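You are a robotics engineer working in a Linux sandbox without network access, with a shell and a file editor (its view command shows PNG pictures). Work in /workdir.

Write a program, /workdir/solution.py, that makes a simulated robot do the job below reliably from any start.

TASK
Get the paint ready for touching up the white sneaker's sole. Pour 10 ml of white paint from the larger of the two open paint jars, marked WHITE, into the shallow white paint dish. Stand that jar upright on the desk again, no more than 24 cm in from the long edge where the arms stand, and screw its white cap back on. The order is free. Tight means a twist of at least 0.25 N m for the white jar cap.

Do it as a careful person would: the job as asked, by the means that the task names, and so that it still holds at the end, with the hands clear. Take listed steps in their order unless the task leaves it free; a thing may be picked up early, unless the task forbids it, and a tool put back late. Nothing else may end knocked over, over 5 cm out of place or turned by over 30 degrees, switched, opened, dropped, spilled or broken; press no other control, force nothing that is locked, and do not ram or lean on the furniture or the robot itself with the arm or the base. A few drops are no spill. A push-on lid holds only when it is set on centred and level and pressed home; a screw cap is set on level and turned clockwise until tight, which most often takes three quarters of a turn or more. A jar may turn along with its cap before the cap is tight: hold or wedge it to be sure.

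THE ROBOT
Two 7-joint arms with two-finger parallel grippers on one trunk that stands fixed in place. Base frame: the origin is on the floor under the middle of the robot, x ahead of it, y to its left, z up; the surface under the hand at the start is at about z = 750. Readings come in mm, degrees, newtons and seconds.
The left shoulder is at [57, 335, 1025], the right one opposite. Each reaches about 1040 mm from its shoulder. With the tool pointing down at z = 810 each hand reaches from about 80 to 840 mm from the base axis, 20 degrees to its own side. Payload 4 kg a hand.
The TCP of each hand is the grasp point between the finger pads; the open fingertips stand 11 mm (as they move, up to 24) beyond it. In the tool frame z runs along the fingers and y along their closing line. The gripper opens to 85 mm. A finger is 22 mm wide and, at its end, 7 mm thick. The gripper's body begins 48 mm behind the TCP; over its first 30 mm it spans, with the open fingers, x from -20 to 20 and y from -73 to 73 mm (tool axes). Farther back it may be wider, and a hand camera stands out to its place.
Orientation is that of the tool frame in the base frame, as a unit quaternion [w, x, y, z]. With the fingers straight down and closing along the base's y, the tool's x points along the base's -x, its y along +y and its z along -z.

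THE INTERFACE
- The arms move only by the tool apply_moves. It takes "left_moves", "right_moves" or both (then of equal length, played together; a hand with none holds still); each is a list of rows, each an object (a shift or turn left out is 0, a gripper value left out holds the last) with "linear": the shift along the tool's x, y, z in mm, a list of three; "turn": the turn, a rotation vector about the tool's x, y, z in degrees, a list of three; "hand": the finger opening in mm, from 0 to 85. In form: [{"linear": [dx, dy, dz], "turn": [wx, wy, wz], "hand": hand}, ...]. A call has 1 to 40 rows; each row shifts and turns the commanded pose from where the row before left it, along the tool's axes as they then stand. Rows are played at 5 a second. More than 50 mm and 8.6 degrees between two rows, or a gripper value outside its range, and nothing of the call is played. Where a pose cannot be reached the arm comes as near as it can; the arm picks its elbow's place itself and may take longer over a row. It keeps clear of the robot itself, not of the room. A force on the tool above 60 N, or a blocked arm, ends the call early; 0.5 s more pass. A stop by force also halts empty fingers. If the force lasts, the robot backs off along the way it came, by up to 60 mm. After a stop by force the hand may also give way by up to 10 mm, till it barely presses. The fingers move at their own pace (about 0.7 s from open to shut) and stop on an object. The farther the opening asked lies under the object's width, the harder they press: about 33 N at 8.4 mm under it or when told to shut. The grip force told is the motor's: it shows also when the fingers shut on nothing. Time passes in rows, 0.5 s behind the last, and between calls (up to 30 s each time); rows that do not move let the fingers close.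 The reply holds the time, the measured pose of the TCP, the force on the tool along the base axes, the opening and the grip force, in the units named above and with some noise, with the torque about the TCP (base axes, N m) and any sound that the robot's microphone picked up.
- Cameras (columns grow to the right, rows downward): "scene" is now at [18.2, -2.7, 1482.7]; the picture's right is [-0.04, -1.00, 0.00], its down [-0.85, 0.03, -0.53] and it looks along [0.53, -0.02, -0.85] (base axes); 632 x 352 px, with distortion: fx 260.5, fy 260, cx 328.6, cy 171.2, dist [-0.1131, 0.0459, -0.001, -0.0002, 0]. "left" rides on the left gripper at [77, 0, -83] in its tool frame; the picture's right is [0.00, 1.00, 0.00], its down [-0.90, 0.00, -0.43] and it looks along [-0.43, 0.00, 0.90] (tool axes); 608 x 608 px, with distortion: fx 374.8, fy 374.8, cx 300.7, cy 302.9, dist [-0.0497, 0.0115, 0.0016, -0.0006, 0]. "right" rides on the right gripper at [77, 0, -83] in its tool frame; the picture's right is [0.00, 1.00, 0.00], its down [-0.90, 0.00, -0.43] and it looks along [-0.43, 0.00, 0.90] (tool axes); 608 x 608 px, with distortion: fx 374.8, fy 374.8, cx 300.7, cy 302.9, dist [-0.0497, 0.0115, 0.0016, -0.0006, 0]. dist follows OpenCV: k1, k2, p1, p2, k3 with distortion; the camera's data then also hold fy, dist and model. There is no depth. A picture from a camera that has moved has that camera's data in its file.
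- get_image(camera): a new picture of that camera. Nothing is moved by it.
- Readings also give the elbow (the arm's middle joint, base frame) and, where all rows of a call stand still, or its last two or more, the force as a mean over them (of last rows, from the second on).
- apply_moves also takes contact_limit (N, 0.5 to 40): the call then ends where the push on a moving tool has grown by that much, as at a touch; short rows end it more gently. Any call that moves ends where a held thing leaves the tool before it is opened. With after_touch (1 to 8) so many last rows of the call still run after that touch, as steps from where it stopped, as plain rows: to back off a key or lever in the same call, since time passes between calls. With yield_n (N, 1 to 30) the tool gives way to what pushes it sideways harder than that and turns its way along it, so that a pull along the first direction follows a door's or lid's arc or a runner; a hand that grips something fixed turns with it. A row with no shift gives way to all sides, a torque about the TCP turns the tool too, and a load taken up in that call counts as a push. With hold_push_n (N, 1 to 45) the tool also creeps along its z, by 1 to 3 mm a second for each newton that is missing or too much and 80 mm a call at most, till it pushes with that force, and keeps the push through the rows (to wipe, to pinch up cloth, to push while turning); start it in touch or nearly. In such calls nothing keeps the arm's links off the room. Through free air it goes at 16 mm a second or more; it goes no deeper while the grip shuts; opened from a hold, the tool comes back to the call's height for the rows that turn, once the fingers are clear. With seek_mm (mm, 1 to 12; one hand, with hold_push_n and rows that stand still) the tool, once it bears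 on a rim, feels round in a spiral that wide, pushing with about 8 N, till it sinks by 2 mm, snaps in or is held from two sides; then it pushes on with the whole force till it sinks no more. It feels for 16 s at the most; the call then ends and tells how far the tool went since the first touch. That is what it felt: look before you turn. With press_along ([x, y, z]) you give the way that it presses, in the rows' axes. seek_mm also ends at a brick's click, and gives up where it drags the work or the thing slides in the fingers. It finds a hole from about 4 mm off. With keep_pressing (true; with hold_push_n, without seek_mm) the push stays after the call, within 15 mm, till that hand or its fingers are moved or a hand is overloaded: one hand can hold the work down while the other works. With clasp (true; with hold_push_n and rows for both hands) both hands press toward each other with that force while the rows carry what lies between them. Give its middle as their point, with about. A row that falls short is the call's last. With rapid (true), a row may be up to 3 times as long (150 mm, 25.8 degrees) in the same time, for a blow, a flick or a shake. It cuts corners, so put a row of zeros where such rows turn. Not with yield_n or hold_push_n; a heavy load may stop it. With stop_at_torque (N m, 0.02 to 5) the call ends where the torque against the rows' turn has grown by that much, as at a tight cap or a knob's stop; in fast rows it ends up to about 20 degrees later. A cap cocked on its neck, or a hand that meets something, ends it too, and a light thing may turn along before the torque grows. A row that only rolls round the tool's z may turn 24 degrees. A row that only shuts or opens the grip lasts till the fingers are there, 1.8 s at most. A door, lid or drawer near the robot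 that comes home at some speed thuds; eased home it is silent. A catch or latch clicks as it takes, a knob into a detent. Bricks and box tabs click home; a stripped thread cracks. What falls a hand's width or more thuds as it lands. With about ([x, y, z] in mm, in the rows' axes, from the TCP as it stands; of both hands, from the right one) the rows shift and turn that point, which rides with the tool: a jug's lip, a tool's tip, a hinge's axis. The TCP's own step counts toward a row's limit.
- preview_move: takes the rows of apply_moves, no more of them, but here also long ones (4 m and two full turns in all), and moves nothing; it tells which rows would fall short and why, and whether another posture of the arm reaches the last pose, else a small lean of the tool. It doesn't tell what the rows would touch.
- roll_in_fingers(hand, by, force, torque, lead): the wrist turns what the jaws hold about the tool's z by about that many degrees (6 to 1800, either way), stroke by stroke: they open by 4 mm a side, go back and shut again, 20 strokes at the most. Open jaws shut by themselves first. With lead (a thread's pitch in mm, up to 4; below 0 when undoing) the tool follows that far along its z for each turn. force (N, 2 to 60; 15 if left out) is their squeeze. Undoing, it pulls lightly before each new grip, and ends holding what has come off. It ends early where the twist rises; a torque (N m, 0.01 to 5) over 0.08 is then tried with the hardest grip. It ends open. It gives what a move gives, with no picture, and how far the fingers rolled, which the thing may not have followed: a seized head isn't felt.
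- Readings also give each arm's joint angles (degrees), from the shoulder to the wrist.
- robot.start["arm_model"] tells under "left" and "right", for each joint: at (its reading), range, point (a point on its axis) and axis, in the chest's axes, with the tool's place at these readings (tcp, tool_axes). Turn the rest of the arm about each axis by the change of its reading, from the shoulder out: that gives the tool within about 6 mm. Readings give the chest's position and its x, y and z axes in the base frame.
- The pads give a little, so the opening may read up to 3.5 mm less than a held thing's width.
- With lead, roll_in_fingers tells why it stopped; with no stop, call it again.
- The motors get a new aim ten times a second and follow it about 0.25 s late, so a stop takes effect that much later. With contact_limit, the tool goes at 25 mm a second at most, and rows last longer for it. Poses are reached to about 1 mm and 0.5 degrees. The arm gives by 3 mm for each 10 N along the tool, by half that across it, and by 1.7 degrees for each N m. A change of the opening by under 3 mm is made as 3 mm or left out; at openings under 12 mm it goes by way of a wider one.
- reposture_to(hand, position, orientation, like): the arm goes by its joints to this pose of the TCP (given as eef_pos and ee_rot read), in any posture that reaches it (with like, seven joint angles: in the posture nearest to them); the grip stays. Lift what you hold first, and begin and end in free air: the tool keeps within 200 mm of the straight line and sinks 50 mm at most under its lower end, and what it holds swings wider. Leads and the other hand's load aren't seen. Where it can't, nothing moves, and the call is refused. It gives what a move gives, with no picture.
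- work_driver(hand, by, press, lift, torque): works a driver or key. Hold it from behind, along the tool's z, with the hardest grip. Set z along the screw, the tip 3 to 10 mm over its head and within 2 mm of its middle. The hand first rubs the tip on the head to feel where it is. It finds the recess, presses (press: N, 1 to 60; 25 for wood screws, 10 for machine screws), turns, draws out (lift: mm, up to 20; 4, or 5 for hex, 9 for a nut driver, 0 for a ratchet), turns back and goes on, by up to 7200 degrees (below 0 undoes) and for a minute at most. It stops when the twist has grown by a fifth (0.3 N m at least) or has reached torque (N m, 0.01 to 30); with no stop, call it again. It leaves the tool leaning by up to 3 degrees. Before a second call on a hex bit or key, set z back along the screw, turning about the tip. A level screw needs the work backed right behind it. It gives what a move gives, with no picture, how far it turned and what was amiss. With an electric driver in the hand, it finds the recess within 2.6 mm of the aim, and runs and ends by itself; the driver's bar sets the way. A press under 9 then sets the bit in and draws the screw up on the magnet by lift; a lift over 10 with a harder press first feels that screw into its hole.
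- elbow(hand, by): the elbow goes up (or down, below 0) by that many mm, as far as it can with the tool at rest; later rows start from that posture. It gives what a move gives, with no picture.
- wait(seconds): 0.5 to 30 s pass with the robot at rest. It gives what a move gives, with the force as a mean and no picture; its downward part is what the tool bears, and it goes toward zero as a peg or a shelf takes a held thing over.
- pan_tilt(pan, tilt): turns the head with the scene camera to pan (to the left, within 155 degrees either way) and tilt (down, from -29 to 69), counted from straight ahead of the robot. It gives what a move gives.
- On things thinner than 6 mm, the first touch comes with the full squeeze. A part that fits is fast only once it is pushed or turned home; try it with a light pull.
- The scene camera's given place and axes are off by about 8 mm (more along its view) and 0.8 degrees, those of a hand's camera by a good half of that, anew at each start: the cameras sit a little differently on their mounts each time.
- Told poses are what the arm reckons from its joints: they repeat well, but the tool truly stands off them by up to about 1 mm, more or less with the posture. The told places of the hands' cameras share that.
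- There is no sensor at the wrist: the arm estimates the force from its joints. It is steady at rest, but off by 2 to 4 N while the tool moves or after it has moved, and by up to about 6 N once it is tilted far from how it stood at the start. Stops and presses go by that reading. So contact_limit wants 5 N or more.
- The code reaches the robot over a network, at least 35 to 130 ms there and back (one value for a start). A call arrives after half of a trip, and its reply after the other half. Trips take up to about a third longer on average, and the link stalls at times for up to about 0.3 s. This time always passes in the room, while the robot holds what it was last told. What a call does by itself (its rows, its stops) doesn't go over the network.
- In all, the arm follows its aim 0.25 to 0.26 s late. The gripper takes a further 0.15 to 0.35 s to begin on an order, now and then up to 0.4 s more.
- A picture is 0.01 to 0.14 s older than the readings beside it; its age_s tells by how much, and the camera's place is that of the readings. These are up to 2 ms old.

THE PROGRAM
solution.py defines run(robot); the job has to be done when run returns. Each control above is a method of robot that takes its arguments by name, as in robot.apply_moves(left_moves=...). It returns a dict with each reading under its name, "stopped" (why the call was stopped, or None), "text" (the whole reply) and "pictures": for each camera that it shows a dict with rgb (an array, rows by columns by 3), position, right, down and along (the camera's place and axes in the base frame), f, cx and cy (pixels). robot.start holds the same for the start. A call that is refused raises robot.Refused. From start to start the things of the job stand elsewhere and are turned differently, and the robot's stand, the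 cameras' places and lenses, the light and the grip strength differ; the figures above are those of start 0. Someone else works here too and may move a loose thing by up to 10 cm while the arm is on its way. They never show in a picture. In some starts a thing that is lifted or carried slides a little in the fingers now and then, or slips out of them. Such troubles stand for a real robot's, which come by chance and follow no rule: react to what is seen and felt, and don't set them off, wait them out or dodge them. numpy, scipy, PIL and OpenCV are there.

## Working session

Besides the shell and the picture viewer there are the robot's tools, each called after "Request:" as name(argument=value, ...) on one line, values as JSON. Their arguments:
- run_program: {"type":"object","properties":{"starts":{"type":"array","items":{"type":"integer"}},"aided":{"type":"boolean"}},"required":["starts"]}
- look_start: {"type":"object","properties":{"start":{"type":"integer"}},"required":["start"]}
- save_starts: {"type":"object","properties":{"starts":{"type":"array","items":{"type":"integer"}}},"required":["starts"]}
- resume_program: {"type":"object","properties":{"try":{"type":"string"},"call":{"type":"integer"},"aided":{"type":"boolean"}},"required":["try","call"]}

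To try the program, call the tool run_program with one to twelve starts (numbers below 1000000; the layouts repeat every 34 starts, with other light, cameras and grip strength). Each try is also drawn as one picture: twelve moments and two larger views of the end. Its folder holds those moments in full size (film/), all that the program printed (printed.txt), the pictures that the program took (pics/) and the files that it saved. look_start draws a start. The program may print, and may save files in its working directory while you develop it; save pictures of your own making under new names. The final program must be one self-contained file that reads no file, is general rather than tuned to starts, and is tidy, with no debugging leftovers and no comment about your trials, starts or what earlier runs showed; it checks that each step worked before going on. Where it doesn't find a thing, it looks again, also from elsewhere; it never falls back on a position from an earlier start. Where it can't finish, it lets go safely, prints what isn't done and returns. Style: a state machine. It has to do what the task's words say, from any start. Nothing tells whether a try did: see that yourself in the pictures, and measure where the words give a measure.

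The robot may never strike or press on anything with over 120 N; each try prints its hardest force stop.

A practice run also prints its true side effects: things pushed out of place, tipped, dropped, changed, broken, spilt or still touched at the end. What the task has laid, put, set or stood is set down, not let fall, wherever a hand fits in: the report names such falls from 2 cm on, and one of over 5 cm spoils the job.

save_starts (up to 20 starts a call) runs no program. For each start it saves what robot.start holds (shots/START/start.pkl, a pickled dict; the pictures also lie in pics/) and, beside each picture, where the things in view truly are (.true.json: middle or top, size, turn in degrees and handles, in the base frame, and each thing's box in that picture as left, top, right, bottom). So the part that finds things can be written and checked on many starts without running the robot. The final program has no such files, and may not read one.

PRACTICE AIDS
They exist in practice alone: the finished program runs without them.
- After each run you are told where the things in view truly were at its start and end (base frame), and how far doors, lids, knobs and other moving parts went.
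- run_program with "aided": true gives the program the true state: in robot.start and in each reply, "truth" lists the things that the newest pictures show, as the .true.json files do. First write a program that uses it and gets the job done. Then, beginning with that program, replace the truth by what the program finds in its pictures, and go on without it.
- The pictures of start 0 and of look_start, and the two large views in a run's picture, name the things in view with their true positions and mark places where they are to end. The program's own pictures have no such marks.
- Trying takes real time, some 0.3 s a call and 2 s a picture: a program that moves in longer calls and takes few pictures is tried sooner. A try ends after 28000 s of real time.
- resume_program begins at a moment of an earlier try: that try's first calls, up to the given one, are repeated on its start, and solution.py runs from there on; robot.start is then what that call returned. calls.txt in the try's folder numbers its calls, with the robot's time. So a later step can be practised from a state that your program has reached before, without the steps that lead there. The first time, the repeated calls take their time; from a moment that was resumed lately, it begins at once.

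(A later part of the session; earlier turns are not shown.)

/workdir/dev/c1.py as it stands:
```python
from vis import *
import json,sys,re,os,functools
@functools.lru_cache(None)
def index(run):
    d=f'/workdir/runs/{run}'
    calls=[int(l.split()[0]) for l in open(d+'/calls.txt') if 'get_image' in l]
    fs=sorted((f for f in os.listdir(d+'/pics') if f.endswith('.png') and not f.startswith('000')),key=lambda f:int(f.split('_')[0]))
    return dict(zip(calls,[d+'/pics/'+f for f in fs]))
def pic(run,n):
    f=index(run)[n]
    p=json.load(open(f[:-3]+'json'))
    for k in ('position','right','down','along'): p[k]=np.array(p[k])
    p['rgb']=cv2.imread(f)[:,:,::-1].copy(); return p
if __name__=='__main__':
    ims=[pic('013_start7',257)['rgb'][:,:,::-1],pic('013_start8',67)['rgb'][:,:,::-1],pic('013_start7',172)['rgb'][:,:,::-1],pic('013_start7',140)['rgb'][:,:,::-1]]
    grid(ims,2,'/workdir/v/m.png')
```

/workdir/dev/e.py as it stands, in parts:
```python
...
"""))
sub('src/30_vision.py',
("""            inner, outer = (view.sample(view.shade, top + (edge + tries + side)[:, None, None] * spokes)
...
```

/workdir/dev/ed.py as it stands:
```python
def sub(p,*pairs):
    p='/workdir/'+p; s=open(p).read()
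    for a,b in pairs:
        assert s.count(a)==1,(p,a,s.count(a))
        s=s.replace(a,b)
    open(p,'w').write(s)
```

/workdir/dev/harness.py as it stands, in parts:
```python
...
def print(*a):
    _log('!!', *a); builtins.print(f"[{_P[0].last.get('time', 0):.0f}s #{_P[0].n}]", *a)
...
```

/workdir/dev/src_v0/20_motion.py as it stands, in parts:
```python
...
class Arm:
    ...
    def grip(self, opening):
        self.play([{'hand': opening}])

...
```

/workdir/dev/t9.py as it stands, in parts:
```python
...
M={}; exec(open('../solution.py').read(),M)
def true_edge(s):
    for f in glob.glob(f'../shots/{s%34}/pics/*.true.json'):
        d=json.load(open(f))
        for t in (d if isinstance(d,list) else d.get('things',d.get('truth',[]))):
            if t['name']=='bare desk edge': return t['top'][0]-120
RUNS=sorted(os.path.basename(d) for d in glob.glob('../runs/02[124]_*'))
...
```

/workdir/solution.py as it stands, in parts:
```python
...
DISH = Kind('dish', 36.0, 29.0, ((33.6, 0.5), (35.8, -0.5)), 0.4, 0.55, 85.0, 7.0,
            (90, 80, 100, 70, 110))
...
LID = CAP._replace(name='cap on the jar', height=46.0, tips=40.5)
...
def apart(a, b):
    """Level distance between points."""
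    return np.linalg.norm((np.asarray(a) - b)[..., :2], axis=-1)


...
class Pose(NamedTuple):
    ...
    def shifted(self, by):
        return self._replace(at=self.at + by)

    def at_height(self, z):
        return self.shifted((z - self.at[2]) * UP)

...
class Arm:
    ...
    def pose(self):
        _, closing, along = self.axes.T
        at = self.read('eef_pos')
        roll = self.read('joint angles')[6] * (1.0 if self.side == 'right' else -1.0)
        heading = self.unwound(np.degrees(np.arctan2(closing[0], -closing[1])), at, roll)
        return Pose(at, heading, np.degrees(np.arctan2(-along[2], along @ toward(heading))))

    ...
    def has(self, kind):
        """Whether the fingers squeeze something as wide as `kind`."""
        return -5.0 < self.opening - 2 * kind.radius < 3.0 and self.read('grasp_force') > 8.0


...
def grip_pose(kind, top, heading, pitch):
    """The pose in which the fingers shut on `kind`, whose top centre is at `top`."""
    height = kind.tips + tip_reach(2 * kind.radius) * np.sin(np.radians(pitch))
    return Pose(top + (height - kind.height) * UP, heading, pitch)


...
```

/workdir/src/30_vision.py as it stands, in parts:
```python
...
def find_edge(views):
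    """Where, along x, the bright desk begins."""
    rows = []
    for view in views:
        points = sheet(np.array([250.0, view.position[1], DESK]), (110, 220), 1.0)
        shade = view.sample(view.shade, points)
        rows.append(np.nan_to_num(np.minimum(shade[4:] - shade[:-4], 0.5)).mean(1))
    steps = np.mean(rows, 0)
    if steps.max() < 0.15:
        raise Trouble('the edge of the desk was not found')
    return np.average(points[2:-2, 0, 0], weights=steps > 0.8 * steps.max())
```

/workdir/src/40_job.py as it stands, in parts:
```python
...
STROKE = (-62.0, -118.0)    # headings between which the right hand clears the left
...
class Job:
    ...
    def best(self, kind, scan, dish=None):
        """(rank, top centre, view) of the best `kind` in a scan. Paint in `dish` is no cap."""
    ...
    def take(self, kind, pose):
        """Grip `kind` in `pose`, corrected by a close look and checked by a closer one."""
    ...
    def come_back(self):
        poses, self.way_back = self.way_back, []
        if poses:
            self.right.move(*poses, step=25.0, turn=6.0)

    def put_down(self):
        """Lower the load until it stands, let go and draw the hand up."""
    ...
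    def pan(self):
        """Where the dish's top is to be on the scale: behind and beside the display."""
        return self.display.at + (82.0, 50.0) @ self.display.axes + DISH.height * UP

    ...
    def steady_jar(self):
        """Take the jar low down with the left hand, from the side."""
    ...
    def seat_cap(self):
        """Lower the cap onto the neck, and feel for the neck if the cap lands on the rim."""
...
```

```bash
cd /workdir && cat src/40_job.py
```

```text
# ---------------------------------------------------------------- the job

class State(enum.Enum):
    CALIBRATE = enum.auto()
    FIND_SCALE = enum.auto()
    SURVEY = enum.auto()
    DISH_TO_SCALE = enum.auto()
    POUR = enum.auto()
    STAND_JAR = enum.auto()
    DISH_HOME = enum.auto()
    FETCH_CAP = enum.auto()
    CLOSE_JAR = enum.auto()
    DONE = enum.auto()


POUR_HEADING = -100.0   # from here the camera sees the display past the fingers
REST_TILT = 22.0        # no paint runs out at this tilt of the jar
STROKE = (-62.0, -118.0)    # headings between which the right hand clears the left
TIGHT = 0.42            # N m: the twist asked for, and the uncertainty of the readings
LEAST_TURN = 150.0      # a cap that stops after a smaller turn sits askew
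VIEWPOINTS = ((0, 0, 0), (-15, 40, -50), (50, -60, -10))    # shifts of a repeated look
PARK = Pose(np.array([330.0, 480.0, 1020.0]), -90.0, 90.0)  # where the left hand waits
READY = Pose(np.array([450.0, -200.0, 1050.0]), -90.0, 90.0)    # where the right arm unwinds


def stroke(first, last):
    """Rows that roll a hand that points down from one heading to another."""
    return [{'turn': [0.0, 0.0, (first - last) / 8]}] * 8


class Job:
    """What is known of the desk, and one method for each state."""

    def __init__(self, robot):
        self.rig = Rig(robot)
        self.right, self.left = Arm(self.rig, 'right'), Arm(self.rig, 'left')
        self.mount = np.zeros(6)    # correction of the right camera's place
        self.looks = 0              # looks in vain since the last thing was found and taken
        self.plan = self.display = None
        self.tops = {}              # top centre of each kind, as last seen
        self.load = self.inside = self.pitch = None     # what the right hand holds, and how
        self.way_back = []          # poses that lead the load back to the bare desk
        self.left_way_back = []
        self.home, self.dish_turn = None, 0.0
        self.tare = self.grams = None
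        self.tilt, self.cap_turn = REST_TILT + 10.0, 0.0
        self.poured = self.dish_back = self.covered = self.tight = False

    # ---- looking

    def view(self):
        return View(self.rig.picture('right'), self.mount)

    def look_down(self, at, pitch=90.0):
        """A picture from high over the desk, from elsewhere if the last look failed."""
        pose = Pose(at + VIEWPOINTS[self.looks % len(VIEWPOINTS)], -90.0, pitch)
        self.right.travel(self.right.within_reach(pose), opening=85.0)
        return self.view()

    def unwind(self):
        """Bring the right arm back to the posture with the elbow high."""
        try:
            self.right.travel(READY)
        except Trouble:
            if self.right.pose.at[2] < TRAVEL - 15.0:
                raise
        self.right.reposture(READY, like=(0, 20, -30, 85, 10, 75, -115))

    def scan(self):
        """(view, middle of what it covers) along the strip, and of the scale once it is known."""
        if self.display:
            platform = self.display.at + 85.0 * self.display.axes[0]
            middle = self.plan.edge + 155.0
            places = [(middle, y) for y in np.linspace(225.0, platform[1] + 50.0, 7)]
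            places.append((platform[0], platform[1] + 20.0))
        else:
            places = [(380.0, y) for y in np.linspace(225.0, -375.0, 5)]
        self.unwind()
        return [(self.look_down(np.array([x, y + 7.0, 1010.0])), np.array([x, y, DESK]))
                for x, y in reversed(places)]

    def level(self, place):
        """Height of what a thing at `place` stands on."""
        if self.display:
            behind, beside = self.display.axes @ (place - self.display.at)
            if -30.0 < behind < 200.0 and abs(beside) < 85.0:
                return SCALE
        return DESK

    def best(self, kind, scan, dish=None):
        """(rank, top centre, view) of the best `kind` in a scan. Paint in `dish` is no cap."""
        found = [(-np.inf, None, None)]
        for view, middle in scan:
            for level in {DESK, self.level(middle)}:
                for score, top in spots(view, kind, middle, (190, 105), level):
                    beyond = max(0.0, top[0] - self.plan.edge - STRIP) if level == DESK else 0.0
                    if self.level(top) == level and (dish is None or apart(top, dish) > 40.0):
                        found.append((score - 0.003 * beyond, top, view))
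        return max(found, key=lambda each: each[0])

    def check(self, kind, within):
        """Make sure from close by that `kind` is still `within` of where it was seen."""
        view = self.view()
        top = spot_near(view, kind, self.tops[kind])
        if top is None or apart(top, self.tops[kind]) > within:
            self.looks += 1
            raise Trouble(f'the {kind.name} is not where it was seen')
        return view, top

    def sight(self, kind, within=15.0):
        """Measure from close by where `kind` is."""
        view, top = self.check(kind, within)
        self.tops[kind] = fit_rim(view, kind, top)

    def others(self, *kinds):
        return [(kind, top) for kind, top in self.tops.items() if kind not in kinds]

    # ---- taking, carrying and putting down

    def take(self, kind, pose):
        """Grip `kind` in `pose`, corrected by a close look and checked by a closer one."""
        expected = self.tops[kind]
        self.right.travel(pose.shifted(70.0 * UP), opening=kind.opening, still=1)
        self.sight(kind)
        pose = pose.shifted(self.tops[kind] - expected)
        hover = pose.at_height(self.tops[kind][2] + tip_reach(kind.opening) + 11.0)
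        self.right.move(hover)
        self.right.settle(hover)
        self.check(kind, 4.0)
        if self.right.push(pose, step=5.0, contact_limit=8.0):
            raise Trouble(f'the fingers met something on the way to the {kind.name}')
        self.right.grasp(kind)
        self.right.watch(kind)
        self.load, self.pitch, self.looks = kind, pose.pitch, 0
        self.inside = self.right.axes.T @ (self.tops[kind] - self.right.pose.at) * (1.0, 0.0, 1.0)

    def holding(self, place, foot, heading):
        """The pose that holds the load upright over `place`, its foot at the height `foot`."""
        top = np.array([*place[:2], foot + self.load.height])
        return Pose(top, heading, self.pitch).bringing(self.inside, top)

    def lane(self, pose):
        """Poses from the low route up to `pose`, which lies over the scale."""
        gate = (self.plan.edge + 150.0, pose.at[1])
        return [self.holding(gate, DESK + LIFT, pose.heading),
                pose.shifted([self.plan.edge + 210.0 - pose.at[0], 0.0, 0.0]), pose]

    def lift(self):
        """Lift the load, and bring it out to the strip if it stood on the scale."""
        up = self.right.pose.shifted(LIFT * UP)
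        if self.level(self.tops[self.load]) == SCALE:
            self.way_back = self.lane(up)[::-1]
        self.right.move(up, step=9.0)
        self.come_back()

    def carry(self, goal):
        """Carry the load low along the strip, round the other things."""
        way = self.plan.route(self.right.pose, goal, self.load, self.others(self.load))
        self.right.move(*way, step=30.0, still=1)

    def go_in(self, poses):
        """Follow `poses` to where the load cannot simply be put down."""
        self.way_back = poses[::-1]
        self.right.move(*poses, step=25.0, turn=6.0)

    def come_back(self):
        poses, self.way_back = self.way_back, []
        if poses:
            self.right.move(*poses, step=25.0, turn=6.0)

    def put_down(self):
        """Lower the load until it stands, let go and draw the hand up."""
        kind, pose = self.load, self.right.pose
        top = pose.at + pose.axes @ self.inside
        top[2] = self.level(top) + kind.height
        self.right.watch(None)
        self.right.push(pose.bringing(self.inside, top - 2.0 * UP), step=2.5, contact_limit=6.0)
        self.tops[kind], self.way_back = top, []
        self.let_go()

    def let_go(self):
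        opening = self.load.opening if self.load else float(np.clip(self.right.opening, 64.0, 85.0))
        self.load = None
        self.right.open(opening)
        self.right.move(self.right.pose.shifted(70.0 * UP), step=25.0)

    def move_dish(self, place, turn=None):
        """Take the dish to `place`, keeping count of how far it has been turned."""
        take, leave = self.plan.transfer(DISH, self.tops[DISH], place, self.others(DISH), turn)
        self.take(DISH, take)
        if self.home is None:
            self.home = self.tops[DISH]
        try:
            self.lift()
            goal = self.holding(place, self.level(place) + LIFT, leave.heading)
            if self.level(place) == SCALE:
                self.carry(self.lane(goal)[0])
                self.go_in(self.lane(goal))
            else:
                self.carry(goal)
        finally:
            self.dish_turn += self.right.pose.heading - take.heading
        self.put_down()

    def recover(self):
        """Put down whatever is held, and take both hands clear."""
        def unload():
            if self.load:
                self.right.pause(3)
                if self.right.has(self.load):
                    self.come_back()
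                    self.put_down()

        def rise():
            if self.right.pose.at[2] < TRAVEL - 5.0:
                self.let_go()
                self.right.move(self.right.above(self.right.pose))

        self.right.watch(None)
        for step in (self.release_jar, unload, rise):
            try:
                step()
            except Trouble as trouble:
                print(f'While getting clear: {trouble}')
        self.load, self.way_back = None, []

    # ---- states: getting to know the desk

    def calibrate(self):
        """Find the desk's edge, and the camera's true place from several looks at the cap."""
        self.mount = np.zeros(6)
        self.left.reposture(PARK, like=(-50, 16, -40, 105, 12, 66, 100))
        scan = self.scan()
        self.looks += 1
        self.plan = Planner(self.right, find_edge([view for view, _ in scan]))
        _, top, view = self.best(CAP, scan, self.best(DISH, scan)[1])
        if top is None:
            raise Trouble('the cap was not found')
        sightings = [(view, fit_rim(view, CAP, top, np.eye(3)))]
        for heading, ahead in ((-90.0, 45.0), (0.0, 0.0), (90.0, 45.0)):
            pose = Pose(top, heading, 90.0).bringing(np.array([ahead, 0.0, 70.0]), top)
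            go = self.right.move if len(sightings) > 1 else self.right.travel
            go(pose, still=1)
            view = self.view()
            seen = spot_near(view, CAP, top, rises=range(-9, 10, 3))
            if seen is None:
                raise Trouble('the cap is not where it was seen')
            sightings.append((view, fit_rim(view, CAP, seen, np.eye(3))))
        self.mount, worst = calibrate(sightings, DESK + CAP.height)
        if worst > 1.5:
            raise Trouble('the looks at the cap do not agree')
        self.plan.edge = find_edge([View(view.picture, self.mount) for view, _ in scan])
        self.looks = 0
        return State.FIND_SCALE

    def find_scale(self):
        """Look along the back of the strip for the scale's display."""
        for y in np.arange(-630.0, 200.0, 150.0):
            view = self.look_down(np.array([self.plan.edge + 200.0, y, 1020.0]), pitch=80.0)
            near = np.array([self.plan.edge + 300.0, view.position[1], SCALE])
            self.display = read_display(view, near, (120, 150), range(-30, 31, 3))
            if self.display:
                self.plan.lane = self.display.at[1]
                return State.SURVEY
        self.looks += 1
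        raise Trouble('the scale was not found')

    def survey(self):
        """See where everything is now, and choose what to do next."""
        scan = self.scan()
        dish = self.best(DISH, scan)[1]
        if self.covered and not self.tight:
            self.covered = self.best(LID, scan, dish)[0] > self.best(CAP, scan, dish)[0]
        kinds = (LID,) if self.covered else (JAR, CAP)
        found = {DISH: dish, **{kind: self.best(kind, scan, dish)[1] for kind in kinds}}
        missing = [kind.name for kind, top in found.items() if top is None]
        if missing:
            self.looks += 1
            raise Trouble(f'not found: {", ".join(missing)}')
        self.tops = found
        if not self.poured:
            return State.POUR if apart(found[DISH], self.pan()) < 10.0 else State.DISH_TO_SCALE
        if not self.covered and self.room(found[JAR]) < 0.0:
            return State.STAND_JAR
        if not self.dish_back:
            return State.DISH_HOME
        if not self.tight:
            return State.CLOSE_JAR if self.covered else State.FETCH_CAP
        within = found[LID][0] + LID.radius < self.plan.edge + STRIP
        return State.DONE if within else State.STAND_JAR

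    # ---- states: measuring out the paint

    def pan(self):
        """Where the dish's top is to be on the scale: behind and beside the display."""
        return self.display.at + (82.0, 50.0) @ self.display.axes + DISH.height * UP

    def dish_to_scale(self):
        self.move_dish(self.pan())
        return State.SURVEY

    def tilted(self, tilt):
        """The pose that tilts the jar by `tilt`, its lip over the dish and its foot clear."""
        dish, ahead = self.tops[DISH], toward(POUR_HEADING)
        upright = tool_axes(POUR_HEADING, self.pitch)
        lip = self.inside - upright.T @ ((JAR.radius - 2.0) * ahead)
        foot = self.inside - upright.T @ (JAR.radius * ahead + JAR.height * UP)
        pose = Pose(dish, POUR_HEADING, self.pitch - tilt).bringing(lip, dish - 9.0 * ahead)
        return pose.at_height(dish[2] + 15.0 - (pose.axes @ foot)[2])

    def weigh(self, tilt, least, most):
        """Hold the jar at `tilt` and read the scale; ease it back if that makes no sense."""
        for held in (tilt, tilt, max(tilt - 25.0, REST_TILT), REST_TILT, REST_TILT + 4.0):
            self.right.move(self.tilted(held), turn=5.0, still=5)
            shown = read_display(self.view(), self.display.at, (10, 14), [self.display.heading])
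            if shown and least <= shown.grams <= most:
                return shown.grams
        raise Trouble('the scale shows no sensible weight')

    def dose(self):
        """Tilt the jar on, a little each time the paint stops running, until enough is out."""
        if self.tare is None:
            weights = [self.weigh(REST_TILT + more, 5, 80) for more in range(0, 10, 2)]
            self.tare = self.grams = int(np.median(weights))
        tilt = REST_TILT
        while True:
            before = self.grams
            self.grams = self.weigh(tilt, before - 1, before + 8)
            missing = self.tare + DOSE - self.grams
            if missing < 1.0:
                if tilt == REST_TILT:
                    return
                tilt = REST_TILT
                continue
            if tilt > REST_TILT and self.grams <= before:
                self.tilt += 4.0 if missing > 8.0 else 2.0 if missing > 4.0 else 1.0
            if self.tilt > 90.0:
                raise Trouble('no more paint runs out')
            tilt = self.tilt

    def pour(self):
        self.take(JAR, self.plan.grip_for(JAR, self.tops[JAR], self.others(JAR), POUR_HEADING))
        self.lift()
        way = self.lane(self.tilted(REST_TILT).shifted(-28.0 * toward(POUR_HEADING)))
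        self.carry(way[0])
        self.go_in(way)
        self.sight(DISH)
        self.way_back = self.lane(self.tilted(REST_TILT))[::-1]
        self.dose()
        self.poured = True
        self.come_back()
        return State.STAND_JAR

    # ---- states: clearing up

    def room(self, top):
        """By how much a jar at `top` has the room that both hands need to close it."""
        depth = top[0] - self.plan.edge
        dish = self.tops[DISH] if self.dish_back else self.home
        return min(depth - 45.0, 165.0 - depth, top[1] - 45.0, 250.0 - top[1],
                   apart(top, dish) - 110.0, apart(top, self.tops.get(CAP, dish)) - 80.0,
                   max(top[1] - dish[1] - 70.0, abs(top[0] - dish[0]) - 125.0))

    def stand_jar(self):
        """Stand the jar where it can be closed."""
        kind = LID if self.covered else JAR
        places = [np.array([self.plan.edge + depth, y, DESK + kind.height])
                  for y in range(60, 240, 10) for depth in (110, 90, 130, 70, 145)]
        place = max(places, key=lambda top: min(self.room(top), 22.0))
        things = self.others(kind)
        leave = self.plan.grip_for(kind, place, things, -60.0)
        if not self.load:
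            self.take(kind, self.plan.grip_for(kind, self.tops[kind], things, leave.heading))
            self.lift()
        self.carry(self.holding(place, DESK + LIFT, leave.heading))
        self.put_down()
        return State.SURVEY

    def dish_home(self):
        """Put the dish back as it stood, or as near to that as there is room."""
        def misfit(place):
            gaps = [apart(place, top) - kind.radius for kind, top in self.others(DISH)]
            return apart(place, self.home) + 5.0 * max(0.0, DISH.radius + 10.0 - min(gaps))

        places = sheet(self.home, (30, 30), 10.0).reshape(-1, 3)
        self.move_dish(min(places, key=misfit), turn=-self.dish_turn)
        self.sight(DISH, within=30.0)
        self.dish_back = True
        return State.SURVEY

    # ---- states: closing the jar

    def fetch_cap(self):
        """Bring the cap beside the jar, take a close look at the jar and hold the cap over it."""
        heading = STROKE[0]
        self.take(CAP, self.plan.grip_for(CAP, self.tops[CAP], self.others(CAP), heading))
        self.lift()
        beside = self.holding(self.tops[JAR] - 65.0 * toward(heading), DESK + LIFT, heading)
        self.carry(beside)
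        self.sight(JAR)
        over = self.holding(self.tops[JAR], DESK + JAR.height + 6.0, heading)
        self.tops[LID] = self.tops[JAR] + (LID.height - JAR.height) * UP
        self.covered, self.cap_turn = True, 0.0
        self.go_in([beside, beside.at_height(over.at[2]), over])
        return State.CLOSE_JAR

    def steady_jar(self):
        """Take the jar low down with the left hand, from the side."""
        ahead = toward(PARK.heading)
        hold = Pose(self.tops[LID] - 12.0 * ahead, PARK.heading, 22.0).at_height(DESK + 22.0)
        back = hold.shifted(25.0 * UP - 70.0 * ahead)
        high = back.shifted(110.0 * UP - 40.0 * ahead)._replace(pitch=45.0)
        self.left_way_back = [back, high, PARK]
        self.left.move(high, back, opening=70.0)
        if self.left.push(hold, step=5.0, contact_limit=12.0):
            raise Trouble('the left hand met something on the way to the jar')
        self.left.settle(hold)
        self.left.grasp(JAR)

    def release_jar(self):
        poses, self.left_way_back = self.left_way_back, []
        if poses:
            self.left.open(70.0)
            self.left.move(poses[0], step=15.0)
            self.left.move(*poses[1:])

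    def seat_cap(self):
        """Lower the cap onto the neck, and feel for the neck if the cap lands on the rim."""
        seated = self.holding(self.tops[LID], DESK + LID.height - self.load.height, STROKE[0])
        self.right.watch(None)
        if self.load is CAP:
            self.right.settle(seated.at_height(self.right.pose.at[2]))
        self.right.push(seated.shifted(-3.0 * UP), step=1.5, contact_limit=5.0)
        if self.right.pose.at[2] > seated.at[2] + 3.5:
            self.right.play([{}] * 3, hold_push_n=8.0, seek_mm=4.0)
        if self.right.pose.at[2] > seated.at[2] + 3.5 or not self.right.has(CAP):
            raise Trouble('the cap does not go over the neck')
        self.load, self.way_back = None, []
        return seated.shifted((self.right.pose.at - seated.at) * (1.0, 1.0, 0.0))

    def regrip(self, pose):
        """Let go of the cap, swing round to `pose` and grip it again."""
        self.right.open(52.0)
        over = pose.shifted(5.0 * UP)
        self.right.move(over._replace(heading=self.right.pose.heading), over, pose, step=3.0)
        self.right.settle(pose, within=0.8)
        self.right.grasp(CAP)

    def turn_cap(self, rows, **options):
        before = self.right.pose.heading
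        stopped = self.right.play(rows, **options)
        self.cap_turn += before - self.right.pose.heading
        if not self.left.has(JAR):
            raise Trouble('the jar slipped in the left hand')
        return stopped

    def twist(self):
        """The torque between cap and jar, as the mean of what the two arms feel."""
        return (self.right.read('ft_torque')[2] - self.left.read('ft_torque')[2]) / 2

    def bears_twist(self):
        """Turn on in small steps; tell whether the cap stands well over the twist asked for."""
        slack = self.twist()
        for _ in range(int(STROKE[0] - STROKE[1]) // 4):
            self.turn_cap([{'turn': [0.0, 0.0, 2.0]}] * 2 + [{}] * 2)
            if self.twist() - slack > TIGHT:
                return True
        return False

    def screw_on(self, start):
        """Turn the cap, stroke by stroke from `start`, until it bears the twist."""
        for _ in range(10):
            if self.turn_cap(stroke(*STROKE), hold_push_n=5.0, stop_at_torque=TIGHT):
                self.regrip(start)
                if self.bears_twist():
                    return
            self.regrip(start)
        raise Trouble('the cap does not get tight')

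    def screw_off(self, start):
        """Turn the cap back until it lies loose on the neck."""
        for _ in range(int(self.cap_turn / (STROKE[0] - STROKE[1])) + 2):
            self.regrip(start._replace(heading=STROKE[1]))
            self.turn_cap(stroke(*STROKE[::-1]), hold_push_n=2.0)
        self.cap_turn = 0.0

    def close_jar(self):
        """Hold the jar, seat the cap and screw it on."""
        if not self.load:
            self.take(LID, grip_pose(LID, self.tops[LID], STROKE[0], 90.0))
        self.steady_jar()
        start = self.seat_cap()
        self.screw_on(start)
        if self.cap_turn < LEAST_TURN:
            self.screw_off(start)
            raise Trouble('the cap jammed early, so it sat askew')
        self.tight = True
        self.let_go()
        self.release_jar()
        return State.SURVEY

    def undone(self):
        """What is left to do, in words."""
        steps = (('pouring 10 ml of paint into the dish', self.poured),
                 ('putting the dish back', self.dish_back or self.home is None),
                 ('screwing the cap on tight', self.tight),
                 ('seeing the shut jar stand near the edge', False))
        return [step for step, done in steps if not done]


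def run(robot):
    job = Job(robot)
    steps = {State.CALIBRATE: job.calibrate, State.FIND_SCALE: job.find_scale,
             State.SURVEY: job.survey, State.DISH_TO_SCALE: job.dish_to_scale,
             State.POUR: job.pour, State.STAND_JAR: job.stand_jar,
             State.DISH_HOME: job.dish_home, State.FETCH_CAP: job.fetch_cap,
             State.CLOSE_JAR: job.close_jar}
    state, visits = State.CALIBRATE, collections.Counter()
    while state is not State.DONE:
        visits[state] += 1
        if visits[state] > (40 if state is State.SURVEY else 10):
            job.recover()
            print('Not done:', '; '.join(job.undone()))
            return
        try:
            state = steps[state]()
        except Trouble as trouble:
            print(f'{state.name}: {trouble}')
            job.recover()
            if state is State.POUR and not job.poured:
                state = State.FIND_SCALE
            elif job.display:
                state = State.SURVEY
    print(f'Done: {job.grams - job.tare} g of paint are in the dish, and the jar is shut tight.')
```

```bash
cd /workdir && cat dev/ed.py && cat dev/t9.py && cat build.sh && ls dev | head -80 && ls
```

```text
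def sub(p,*pairs):
    p='/workdir/'+p; s=open(p).read()
    for a,b in pairs:
        assert s.count(a)==1,(p,a,s.count(a))
        s=s.replace(a,b)
    open(p,'w').write(s)
from c1 import *
import glob
M={}; exec(open('../solution.py').read(),M)
def true_edge(s):
    for f in glob.glob(f'../shots/{s%34}/pics/*.true.json'):
        d=json.load(open(f))
        for t in (d if isinstance(d,list) else d.get('things',d.get('truth',[]))):
            if t['name']=='bare desk edge': return t['top'][0]-120
RUNS=sorted(os.path.basename(d) for d in glob.glob('../runs/02[124]_*'))
def views(run): return [M['View'](pic(run,n),np.zeros(6)) for n in sorted(index(run))[:5]]
if __name__=='__main__':
    print([(r[-3:],round(M['find_edge'](views(r))-true_edge(int(r[-3:])))) for r in RUNS])
    ims=[]
    for r in ('024_start237','024_start238','022_start226'):
        for v in views(r):
            P=M['sheet'](np.array([250.0,v.position[1],750.]),(110,220),1.0)
            ims.append(cv2.resize(np.nan_to_num(v.sample(v.rgb,P))[::-1,::-1,::-1].astype(np.uint8),(300,150)))
    grid(ims,5,'../v/m.png')
#!/bin/sh
cd /workdir
if [ "$1" = dev ]; then cat src/*.py dev/harness.py > solution.py; else cat src/*.py > solution.py; fi
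python3 -c "import ast,sys; exec(open('solution.py').read())" && python3 -m pyflakes solution.py 2>/dev/null; wc -l solution.py
a1.py
a2.py
a3.py
a4.py
a5.py
a6.py
a7.py
a8.py
aligned.pkl
b1.py
b10.py
b11.py
b12.py
b13.py
b14.py
b2.py
b3.py
b4.py
b5.py
b6.py
b7.py
b8.py
b9.py
c1.py
c2.py
c3.py
c4.py
c5.py
c6.py
c7.py
e.py
e1.py
e2.py
e3.py
e4.py
e5.py
e6.py
e7.py
ed.py
exp_density.py
glyphs.pkl
harness.py
jr.py
k1.py
k2.py
k3.py
kin.py
labels.pkl
lib0.py
mock.py
mounts.pkl
p7.py
see0.py
sol.py
solution_022.py
src_021
src_v0
t1.py
t10.py
t2.py
t3.py
t4.py
t5.py
t6.py
t7.py
t8.py
t9.py
vis.py
build.sh
dev
mont.py
pics
runs
shots
solution.py
src
start0
tab.py
v
```

```bash
cd /workdir/dev && python3 - <<'EOF'
from ed import sub
sub('src/30_vision.py',
 ('''    """Where, along x, the bright desk begins."""''',
  '''    """Where, along x, the desk begins: at the farthest strong step up in brightness."""'''),
 ('''    return np.average(points[2:-2, 0, 0], weights=steps > 0.8 * steps.max())''',
  '''    return points[np.flatnonzero(steps > 0.5 * steps.max())[-1], 0, 0]'''))
sub('src/40_job.py',
 ('''                if self.right.has(self.load):
                    self.come_back()
                    self.put_down()
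''','''                if self.right.has(self.load):
                    if self.load is not DISH or apart(self.right.pose.at, self.pan()) > 30.0:
                        self.come_back()
                    self.put_down()
'''),
 ('''        self.load, self.way_back = None, []
        return seated.shifted((self.right.pose.at - seated.at) * (1.0, 1.0, 0.0))
''','''        self.load, self.way_back = None, []
'''),
 ('''        if not self.load:
            self.take(LID, grip_pose(LID, self.tops[LID], STROKE[0], 90.0))
        self.steady_jar()
        start = self.seat_cap()
''','''        grip = grip_pose(LID, self.tops[LID], STROKE[0], 90.0)
        if not self.load:
            self.take(LID, grip)
        self.steady_jar()
        self.seat_cap()
        start = grip._replace(at=self.right.pose.at).at_height(grip.at[2])
'''))
EOF
cd /workdir && ./build.sh && cd dev && python3 t9.py && python3 mock.py 0.01 | grep -c Done; awk 'length>100' ../solution.py | wc -l
```

```text
1194 solution.py
[('205', -3), ('206', -3), ('210', 4), ('215', -4), ('217', -3), ('218', 0), ('219', 0), ('220', 0), ('221', -3), ('222', 1), ('223', -2), ('224', -1), ('225', 0), ('226', -2), ('227', -8), ('229', -10), ('230', 0), ('231', -1), ('232', 10), ('233', -4), ('228', -6), ('234', -1), ('235', -5), ('236', -3), ('237', 1), ('238', -8), ('241', -3), ('242', -3), ('243', -11), ('245', -3), ('246', -3), ('247', -7)]
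34
0
```

```bash
cd /workdir/dev && cat > t11.py <<'EOF'
from t9 import *
import types
out=[]
for r in RUNS:
    names=sorted(index(r))
    try:
        J=M['Job'].__new__(M['Job']); J.display=None
        vs=[M['View'](pic(r,n),np.zeros(6)) for n in names[:8]]
        scan=[(v,np.array([380.0,y,750.])) for v,y in zip(vs[:5],np.linspace(225,-375,5)[::-1])]
        J.plan=types.SimpleNamespace(edge=M['find_edge'](vs[:5]))
        CAP,DISH=M['CAP'],M['DISH']
        _,top,view=J.best(CAP,scan,J.best(DISH,scan)[1])
        S=[(view,M['fit_rim'](view,CAP,top,np.eye(3)))]
        for v in vs[5:8]:
            seen=M['spot_near'](v,CAP,top,rises=range(-9,10,3))
            S.append((v,M['fit_rim'](v,CAP,seen,np.eye(3))))
        mount,worst=M['calibrate'](S,762.)
        e=M['find_edge']([M['View'](v.picture,mount) for v in vs[:5]])
        out.append((r[-3:],round(e-true_edge(int(r[-3:])),1),round(worst,2)))
    except Exception as ex:
        out.append((r[-3:],type(ex).__name__))
print(out)
EOF
python3 t11.py
```

```text
[('205', np.float64(-3.0), np.float64(0.43)), ('206', np.float64(-6.0), np.float64(0.72)), ('210', np.float64(-5.0), np.float64(0.27)), ('215', np.float64(-3.0), np.float64(0.41)), ('217', np.float64(-4.0), np.float64(0.64)), ('218', np.float64(-4.0), np.float64(0.53)), ('219', np.float64(-3.0), np.float64(0.83)), ('220', np.float64(-4.0), np.float64(0.81)), ('221', np.float64(-4.0), np.float64(0.46)), ('222', np.float64(-4.0), np.float64(0.48)), ('223', np.float64(-3.0), np.float64(0.66)), ('224', np.float64(-5.0), np.float64(0.58)), ('225', np.float64(-4.0), np.float64(0.76)), ('226', np.float64(-4.0), np.float64(0.62)), ('227', np.float64(-4.0), np.float64(0.47)), ('229', np.float64(-5.0), np.float64(0.44)), ('230', np.float64(-5.0), np.float64(0.48)),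 ('231', np.float64(-4.0), np.float64(0.6)), ('232', np.float64(-4.0), np.float64(0.77)), ('233', np.float64(-5.0), np.float64(0.42)), ('228', np.float64(-5.0), np.float64(0.79)), ('234', np.float64(-6.0), np.float64(0.4)), ('235', np.float64(-4.0), np.float64(0.55)), ('236', np.float64(-5.0), np.float64(0.64)), ('237', np.float64(-3.0), np.float64(0.61)), ('238', np.float64(-4.0), np.float64(0.67)), ('241', np.float64(-5.0), np.float64(0.54)), ('242', np.float64(-5.0), np.float64(0.35)), ('243', np.float64(-5.0), np.float64(0.45)), ('245', np.float64(-3.0), np.float64(0.61)), ('246', np.float64(-5.0), np.float64(0.71)), ('247', np.float64(-6.0), np.float64(0.6))]
```

Request:
run_program(starts=[306,307,308,312,316,317,318,319,320,321,322,339], aided=false)

```text
start 306: the program ran to its end; ended at 496 s after 371 calls; force stops 0; side effects: none; picture: runs/028_start306/film.png
truly, at the start (base frame, mm): white paint jar middle [301.0, 43.0, 771.0], turned -163.0 degrees; white paint dish middle [396.0, -76.0, 764.0], turned -131.0 degrees; bare desk edge top [380.0, -25.0, 750.0], turned 180.0 degrees; yellow jar cap middle [534.0, 196.0, 789.0], turned -90.0 degrees; rinsing cup middle [546.0, -213.0, 793.0], turned 180.0 degrees; black jar cap middle [536.0, 272.0, 789.0], turned -90.0 degrees; white jar cap middle [380.0, 180.0, 756.0], turned 180.0 degrees; yellow paint jar middle [534.0, 196.0, 771.0], turned -90.0 degrees; red jar cap middle [597.0, 216.0, 789.0], turned -90.0 degrees; yellow paint brush middle [534.0, -369.0, 837.0], turned -178.0 degrees; red paint brush middle [534.0, -382.0, 838.0], turned 179.0 degrees; black paint jar middle [536.0, 272.0, 771.0], turned -90.0 degrees; wax dauber middle [542.0, -292.0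, 785.0], turned 180.0 degrees; red paint jar middle [597.0, 216.0, 771.0], turned -90.0 degrees; green jar cap middle [660.0, 228.0, 789.0], turned -90.0 degrees; brush pot middle [555.0, -375.0, 800.0], turned 180.0 degrees
truly, at the end (base frame, mm): white paint jar middle [387.0, 221.0, 771.0], turned -167.0 degrees; white paint dish middle [397.0, -77.0, 764.0], turned -127.0 degrees; bare desk edge top [380.0, -25.0, 750.0], turned 180.0 degrees; white jar cap middle [387.0, 221.0, 789.0], turned -95.0 degrees; yellow jar cap middle [534.0, 196.0, 789.0], turned -90.0 degrees; black jar cap middle [536.0, 272.0, 789.0], turned -90.0 degrees; yellow paint jar middle [534.0, 196.0, 771.0], turned -90.0 degrees; black paint jar middle [536.0, 272.0, 771.0], turned -90.0 degrees; red jar cap middle [597.0, 216.0, 789.0], turned -90.0 degrees; red paint jar middle [597.0, 216.0, 771.0], turned -90.0 degrees; small spray bottle trigger middle [607.0, 635.0, 930.0], turned to -0.0 degrees (shut 0.0, open 20.0); small spray bottle middle [580.0, 620.0, 862.0], turned -150.0 degrees; green jar cap middle [660.0, 228.0, 789.0], turned -90.0 degrees; sponge middle [570.0, 480.0, 766.0]; green paint jar middle [660.0, 228.0, 771.0], turned -90.0 degrees; folded cleaning cloth middle [605.0, 60.0, 753.0], its own corners [[667.0, 130.0, 751.0], [660.0, 130.0, 753.0], [661.0, 126.0, 754.0], [665.0, 123.0, 756.0]], 27% lying open
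truly, parts that move: small spray bottle trigger turns from 0 (shut) to 20 (open) degrees: -0 at the start, -0 to -0 on the way, -0 at the end; left desk drawer slides from 0 (shut) to 220 (open) mm: 0 at the start, 0 to 0 on the way, 0 at the end; middle desk drawer slides from 0 (shut) to 220 (open) mm: 0 at the start, 0 to 0 on the way, 0 at the end; kitchen scale tare button slides from 0 (shut) to 2 (open) mm: -0 at the start, -0 to -0 on the way, -0 at the end; spare caps drawer slides from 0 (shut) to 120 (open) mm: 0 at the start, 0 to 0 on the way, 0 at the end; eyelets drawer slides from 0 (shut) to 120 (open) mm: 0 at the start, 0 to 0 on the way, 0 at the end; wedges drawer slides from 0 (shut) to 120 (open) mm: 0 at the start, 0 to 0 on the way, 0 at the end; right desk drawer slides from 0 (shut) to 220 (open) mm: 0 at the start, 0 to 0 on the way, 0 at the end
DISH_TO_SCALE: the dish slipped in the fingers
STAND_JAR: the jar slipped in the fingers
FETCH_CAP: the cap slipped in the fingers
Done: 12 g of paint are in the dish, and the jar is shut tight.

start 307: the program ran to its end; ended at 426 s after 291 calls; force stops 0; side effects: none; picture: runs/028_start307/film.png
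truly, at the start (base frame, mm): white paint jar middle [235.0, 163.0, 771.0], turned -111.0 degrees; white paint dish middle [320.0, -258.0, 764.0], turned -15.0 degrees; bare desk edge top [330.0, -75.0, 750.0], turned 180.0 degrees; yellow paint brush middle [484.0, -419.0, 837.0], turned -178.0 degrees; red paint brush middle [484.0, -432.0, 838.0], turned 179.0 degrees; rinsing cup middle [496.0, -263.0, 793.0], turned 180.0 degrees; wax dauber middle [492.0, -342.0, 785.0], turned 180.0 degrees; brush pot middle [505.0, -425.0, 800.0], turned 180.0 degrees; yellow jar cap middle [484.0, 146.0, 789.0], turned -90.0 degrees; black jar cap middle [486.0, 222.0, 789.0], turned -90.0 degrees; red jar cap middle [547.0, 166.0, 789.0], turned -90.0 degrees; yellow paint jar middle [484.0, 146.0, 771.0], turned -90.0 degrees; black paint jar middle [486.0, 222.0, 771.0], turned -90.0 degrees; open wax tin middle [590.0, -395.0, 760.0], turned 180.0 degrees; red paint jar middle [547.0, 166.0, 771.0], turned -90.0 degrees; green jar cap middle [610.0, 178.0, 789.0], turned -90.0 degrees
truly, at the end (base frame, mm): white paint jar middle [272.0, 219.0, 771.0], turned -103.0 degrees; white paint dish middle [319.0, -258.0, 764.0], turned 0.0 degrees; bare desk edge top [330.0, -75.0, 750.0], turned 180.0 degrees; white jar cap middle [272.0, 219.0, 789.0], turned -94.0 degrees; black jar cap middle [486.0, 222.0, 789.0], turned -90.0 degrees; yellow jar cap middle [484.0, 146.0, 789.0], turned -90.0 degrees; black paint jar middle [486.0, 222.0, 771.0], turned -90.0 degrees; small spray bottle middle [530.0, 570.0, 862.0], turned -150.0 degrees; yellow paint jar middle [484.0, 146.0, 771.0], turned -90.0 degrees; red jar cap middle [547.0, 166.0, 789.0], turned -90.0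 degrees; red paint jar middle [547.0, 166.0, 771.0], turned -90.0 degrees; sponge middle [520.0, 430.0, 766.0]; green jar cap middle [610.0, 178.0, 789.0], turned -90.0 degrees; green paint jar middle [610.0, 178.0, 771.0], turned -90.0 degrees; water bottle middle [530.0, 720.0, 856.0], turned 180.0 degrees; left desk drawer middle [309.0, 485.0, 633.0], slid to 0.0 (shut 0.0, open 220.0)
truly, parts that move: left desk drawer slides from 0 (shut) to 220 (open) mm: 0 at the start, 0 to 0 on the way, 0 at the end; middle desk drawer slides from 0 (shut) to 220 (open) mm: 0 at the start, 0 to 0 on the way, 0 at the end; kitchen scale tare button slides from 0 (shut) to 2 (open) mm: -0 at the start, -0 to -0 on the way, -0 at the end; eyelets drawer slides from 0 (shut) to 120 (open) mm: 0 at the start, 0 to 0 on the way, 0 at the end; right desk drawer slides from 0 (shut) to 220 (open) mm: 0 at the start, 0 to 0 on the way, 0 at the end
DISH_TO_SCALE: the dish slipped in the fingers
Done: 12 g of paint are in the dish, and the jar is shut tight.

start 308: the program ran to its end; ended at 405 s after 266 calls; force stops 0; side effects: none; picture: runs/028_start308/film.png
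truly, at the start (base frame, mm): white paint jar middle [400.0, 74.0, 771.0], turned -8.0 degrees; white paint dish middle [387.0, -151.0, 764.0], turned 170.0 degrees; bare desk edge top [330.0, -75.0, 750.0], turned -180.0 degrees; yellow jar cap middle [484.0, 146.0, 789.0], turned -90.0 degrees; black jar cap middle [486.0, 222.0, 789.0], turned -90.0 degrees; red jar cap middle [547.0, 166.0, 789.0], turned -90.0 degrees; yellow paint jar middle [484.0, 146.0, 771.0], turned -90.0 degrees; black paint jar middle [486.0, 222.0, 771.0], turned -90.0 degrees; red paint jar middle [547.0, 166.0, 771.0], turned -90.0 degrees; white jar cap middle [330.0, 130.0, 756.0], turned -180.0 degrees; green jar cap middle [610.0, 178.0, 789.0], turned -90.0 degrees; green paint jar middle [610.0, 178.0, 771.0], turned -90.0 degrees; rinsing cup middle [496.0, -263.0, 793.0], turned 180.0 degrees; folded cleaning cloth middle [555.0, 10.0, 753.0], its own corners [[617.0, 80.0, 751.0], [610.0, 81.0, 753.0], [611.0, 77.0, 754.0], [615.0, 73.0, 756.0]], 27% lying open; yellow paint brush middle [484.0, -419.0, 837.0], turned -178.0 degrees; wax dauber middle [492.0, -342.0, 785.0], turned -180.0 degrees
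truly, at the end (base frame, mm): white paint jar middle [282.0, 219.0, 771.0], turned 159.0 degrees; white paint dish middle [388.0, -150.0, 764.0], turned 169.0 degrees; bare desk edge top [330.0, -75.0, 750.0], turned -180.0 degrees; white jar cap middle [282.0, 219.0, 789.0], turned -89.0 degrees; black jar cap middle [486.0, 222.0, 789.0], turned -90.0 degrees; yellow jar cap middle [484.0, 146.0, 789.0], turned -90.0 degrees; black paint jar middle [486.0, 222.0, 771.0], turned -90.0 degrees; small spray bottle middle [530.0, 570.0, 862.0], turned -150.0 degrees; yellow paint jar middle [484.0, 146.0, 771.0], turned -90.0 degrees; red jar cap middle [547.0, 166.0, 789.0], turned -90.0 degrees; red paint jar middle [547.0, 166.0, 771.0], turned -90.0 degrees; sponge middle [520.0, 430.0, 766.0]; green jar cap middle [610.0, 178.0, 789.0], turned -90.0 degrees; green paint jar middle [610.0, 178.0, 771.0], turned -90.0 degrees; water bottle middle [530.0, 720.0, 856.0], turned -180.0 degrees; left desk drawer middle [309.0, 485.0, 633.0], slid to 0.0 (shut 0.0, open 220.0)
truly, parts that move: left desk drawer slides from 0 (shut) to 220 (open) mm: 0 at the start, 0 to 0 on the way, 0 at the end; middle desk drawer slides from 0 (shut) to 220 (open) mm: 0 at the start, 0 to 0 on the way, 0 at the end; kitchen scale tare button slides from 0 (shut) to 2 (open) mm: -0 at the start, -0 to -0 on the way, -0 at the end; eyelets drawer slides from 0 (shut) to 120 (open) mm: 0 at the start, 0 to 0 on the way, 0 at the end; right desk drawer slides from 0 (shut) to 220 (open) mm: 0 at the start, 0 to 0 on the way, 0 at the end; chalk drawer slides from 0 (shut) to 120 (open) mm: 0 at the start, 0 to 0 on the way, 0 at the end
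Done: 12 g of paint are in the dish, and the jar is shut tight.

start 312: the program ran to its end; ended at 424 s after 289 calls; force stops 0; side effects: none; picture: runs/028_start312/film.png
truly, at the start (base frame, mm): white paint jar middle [405.0, 56.0, 771.0], turned 170.0 degrees; white paint dish middle [257.0, -196.0, 764.0], turned 51.0 degrees; bare desk edge top [330.0, -125.0, 750.0], turned 180.0 degrees; black jar cap middle [486.0, 172.0, 789.0], turned -90.0 degrees; red jar cap middle [547.0, 116.0, 789.0], turned -90.0 degrees; yellow jar cap middle [484.0, 96.0, 789.0], turned -90.0 degrees; green jar cap middle [610.0, 128.0, 789.0], turned -90.0 degrees; black paint jar middle [486.0, 172.0, 771.0], turned -90.0 degrees; red paint jar middle [547.0, 116.0, 771.0], turned -90.0 degrees; rinsing cup middle [496.0, -313.0, 793.0], turned 180.0 degrees; yellow paint jar middle [484.0, 96.0, 771.0], turned -90.0 degrees; green paint jar middle [610.0, 128.0, 771.0], turned -90.0 degrees; yellow paint brush middle [484.0, -469.0, 837.0], turned -178.0 degrees; red paint brush middle [484.0, -482.0, 838.0], turned 179.0 degrees; wax dauber middle [492.0, -392.0, 785.0], turned 180.0 degrees; mixing cup middle [685.0, 138.0, 773.0], turned 180.0 degrees
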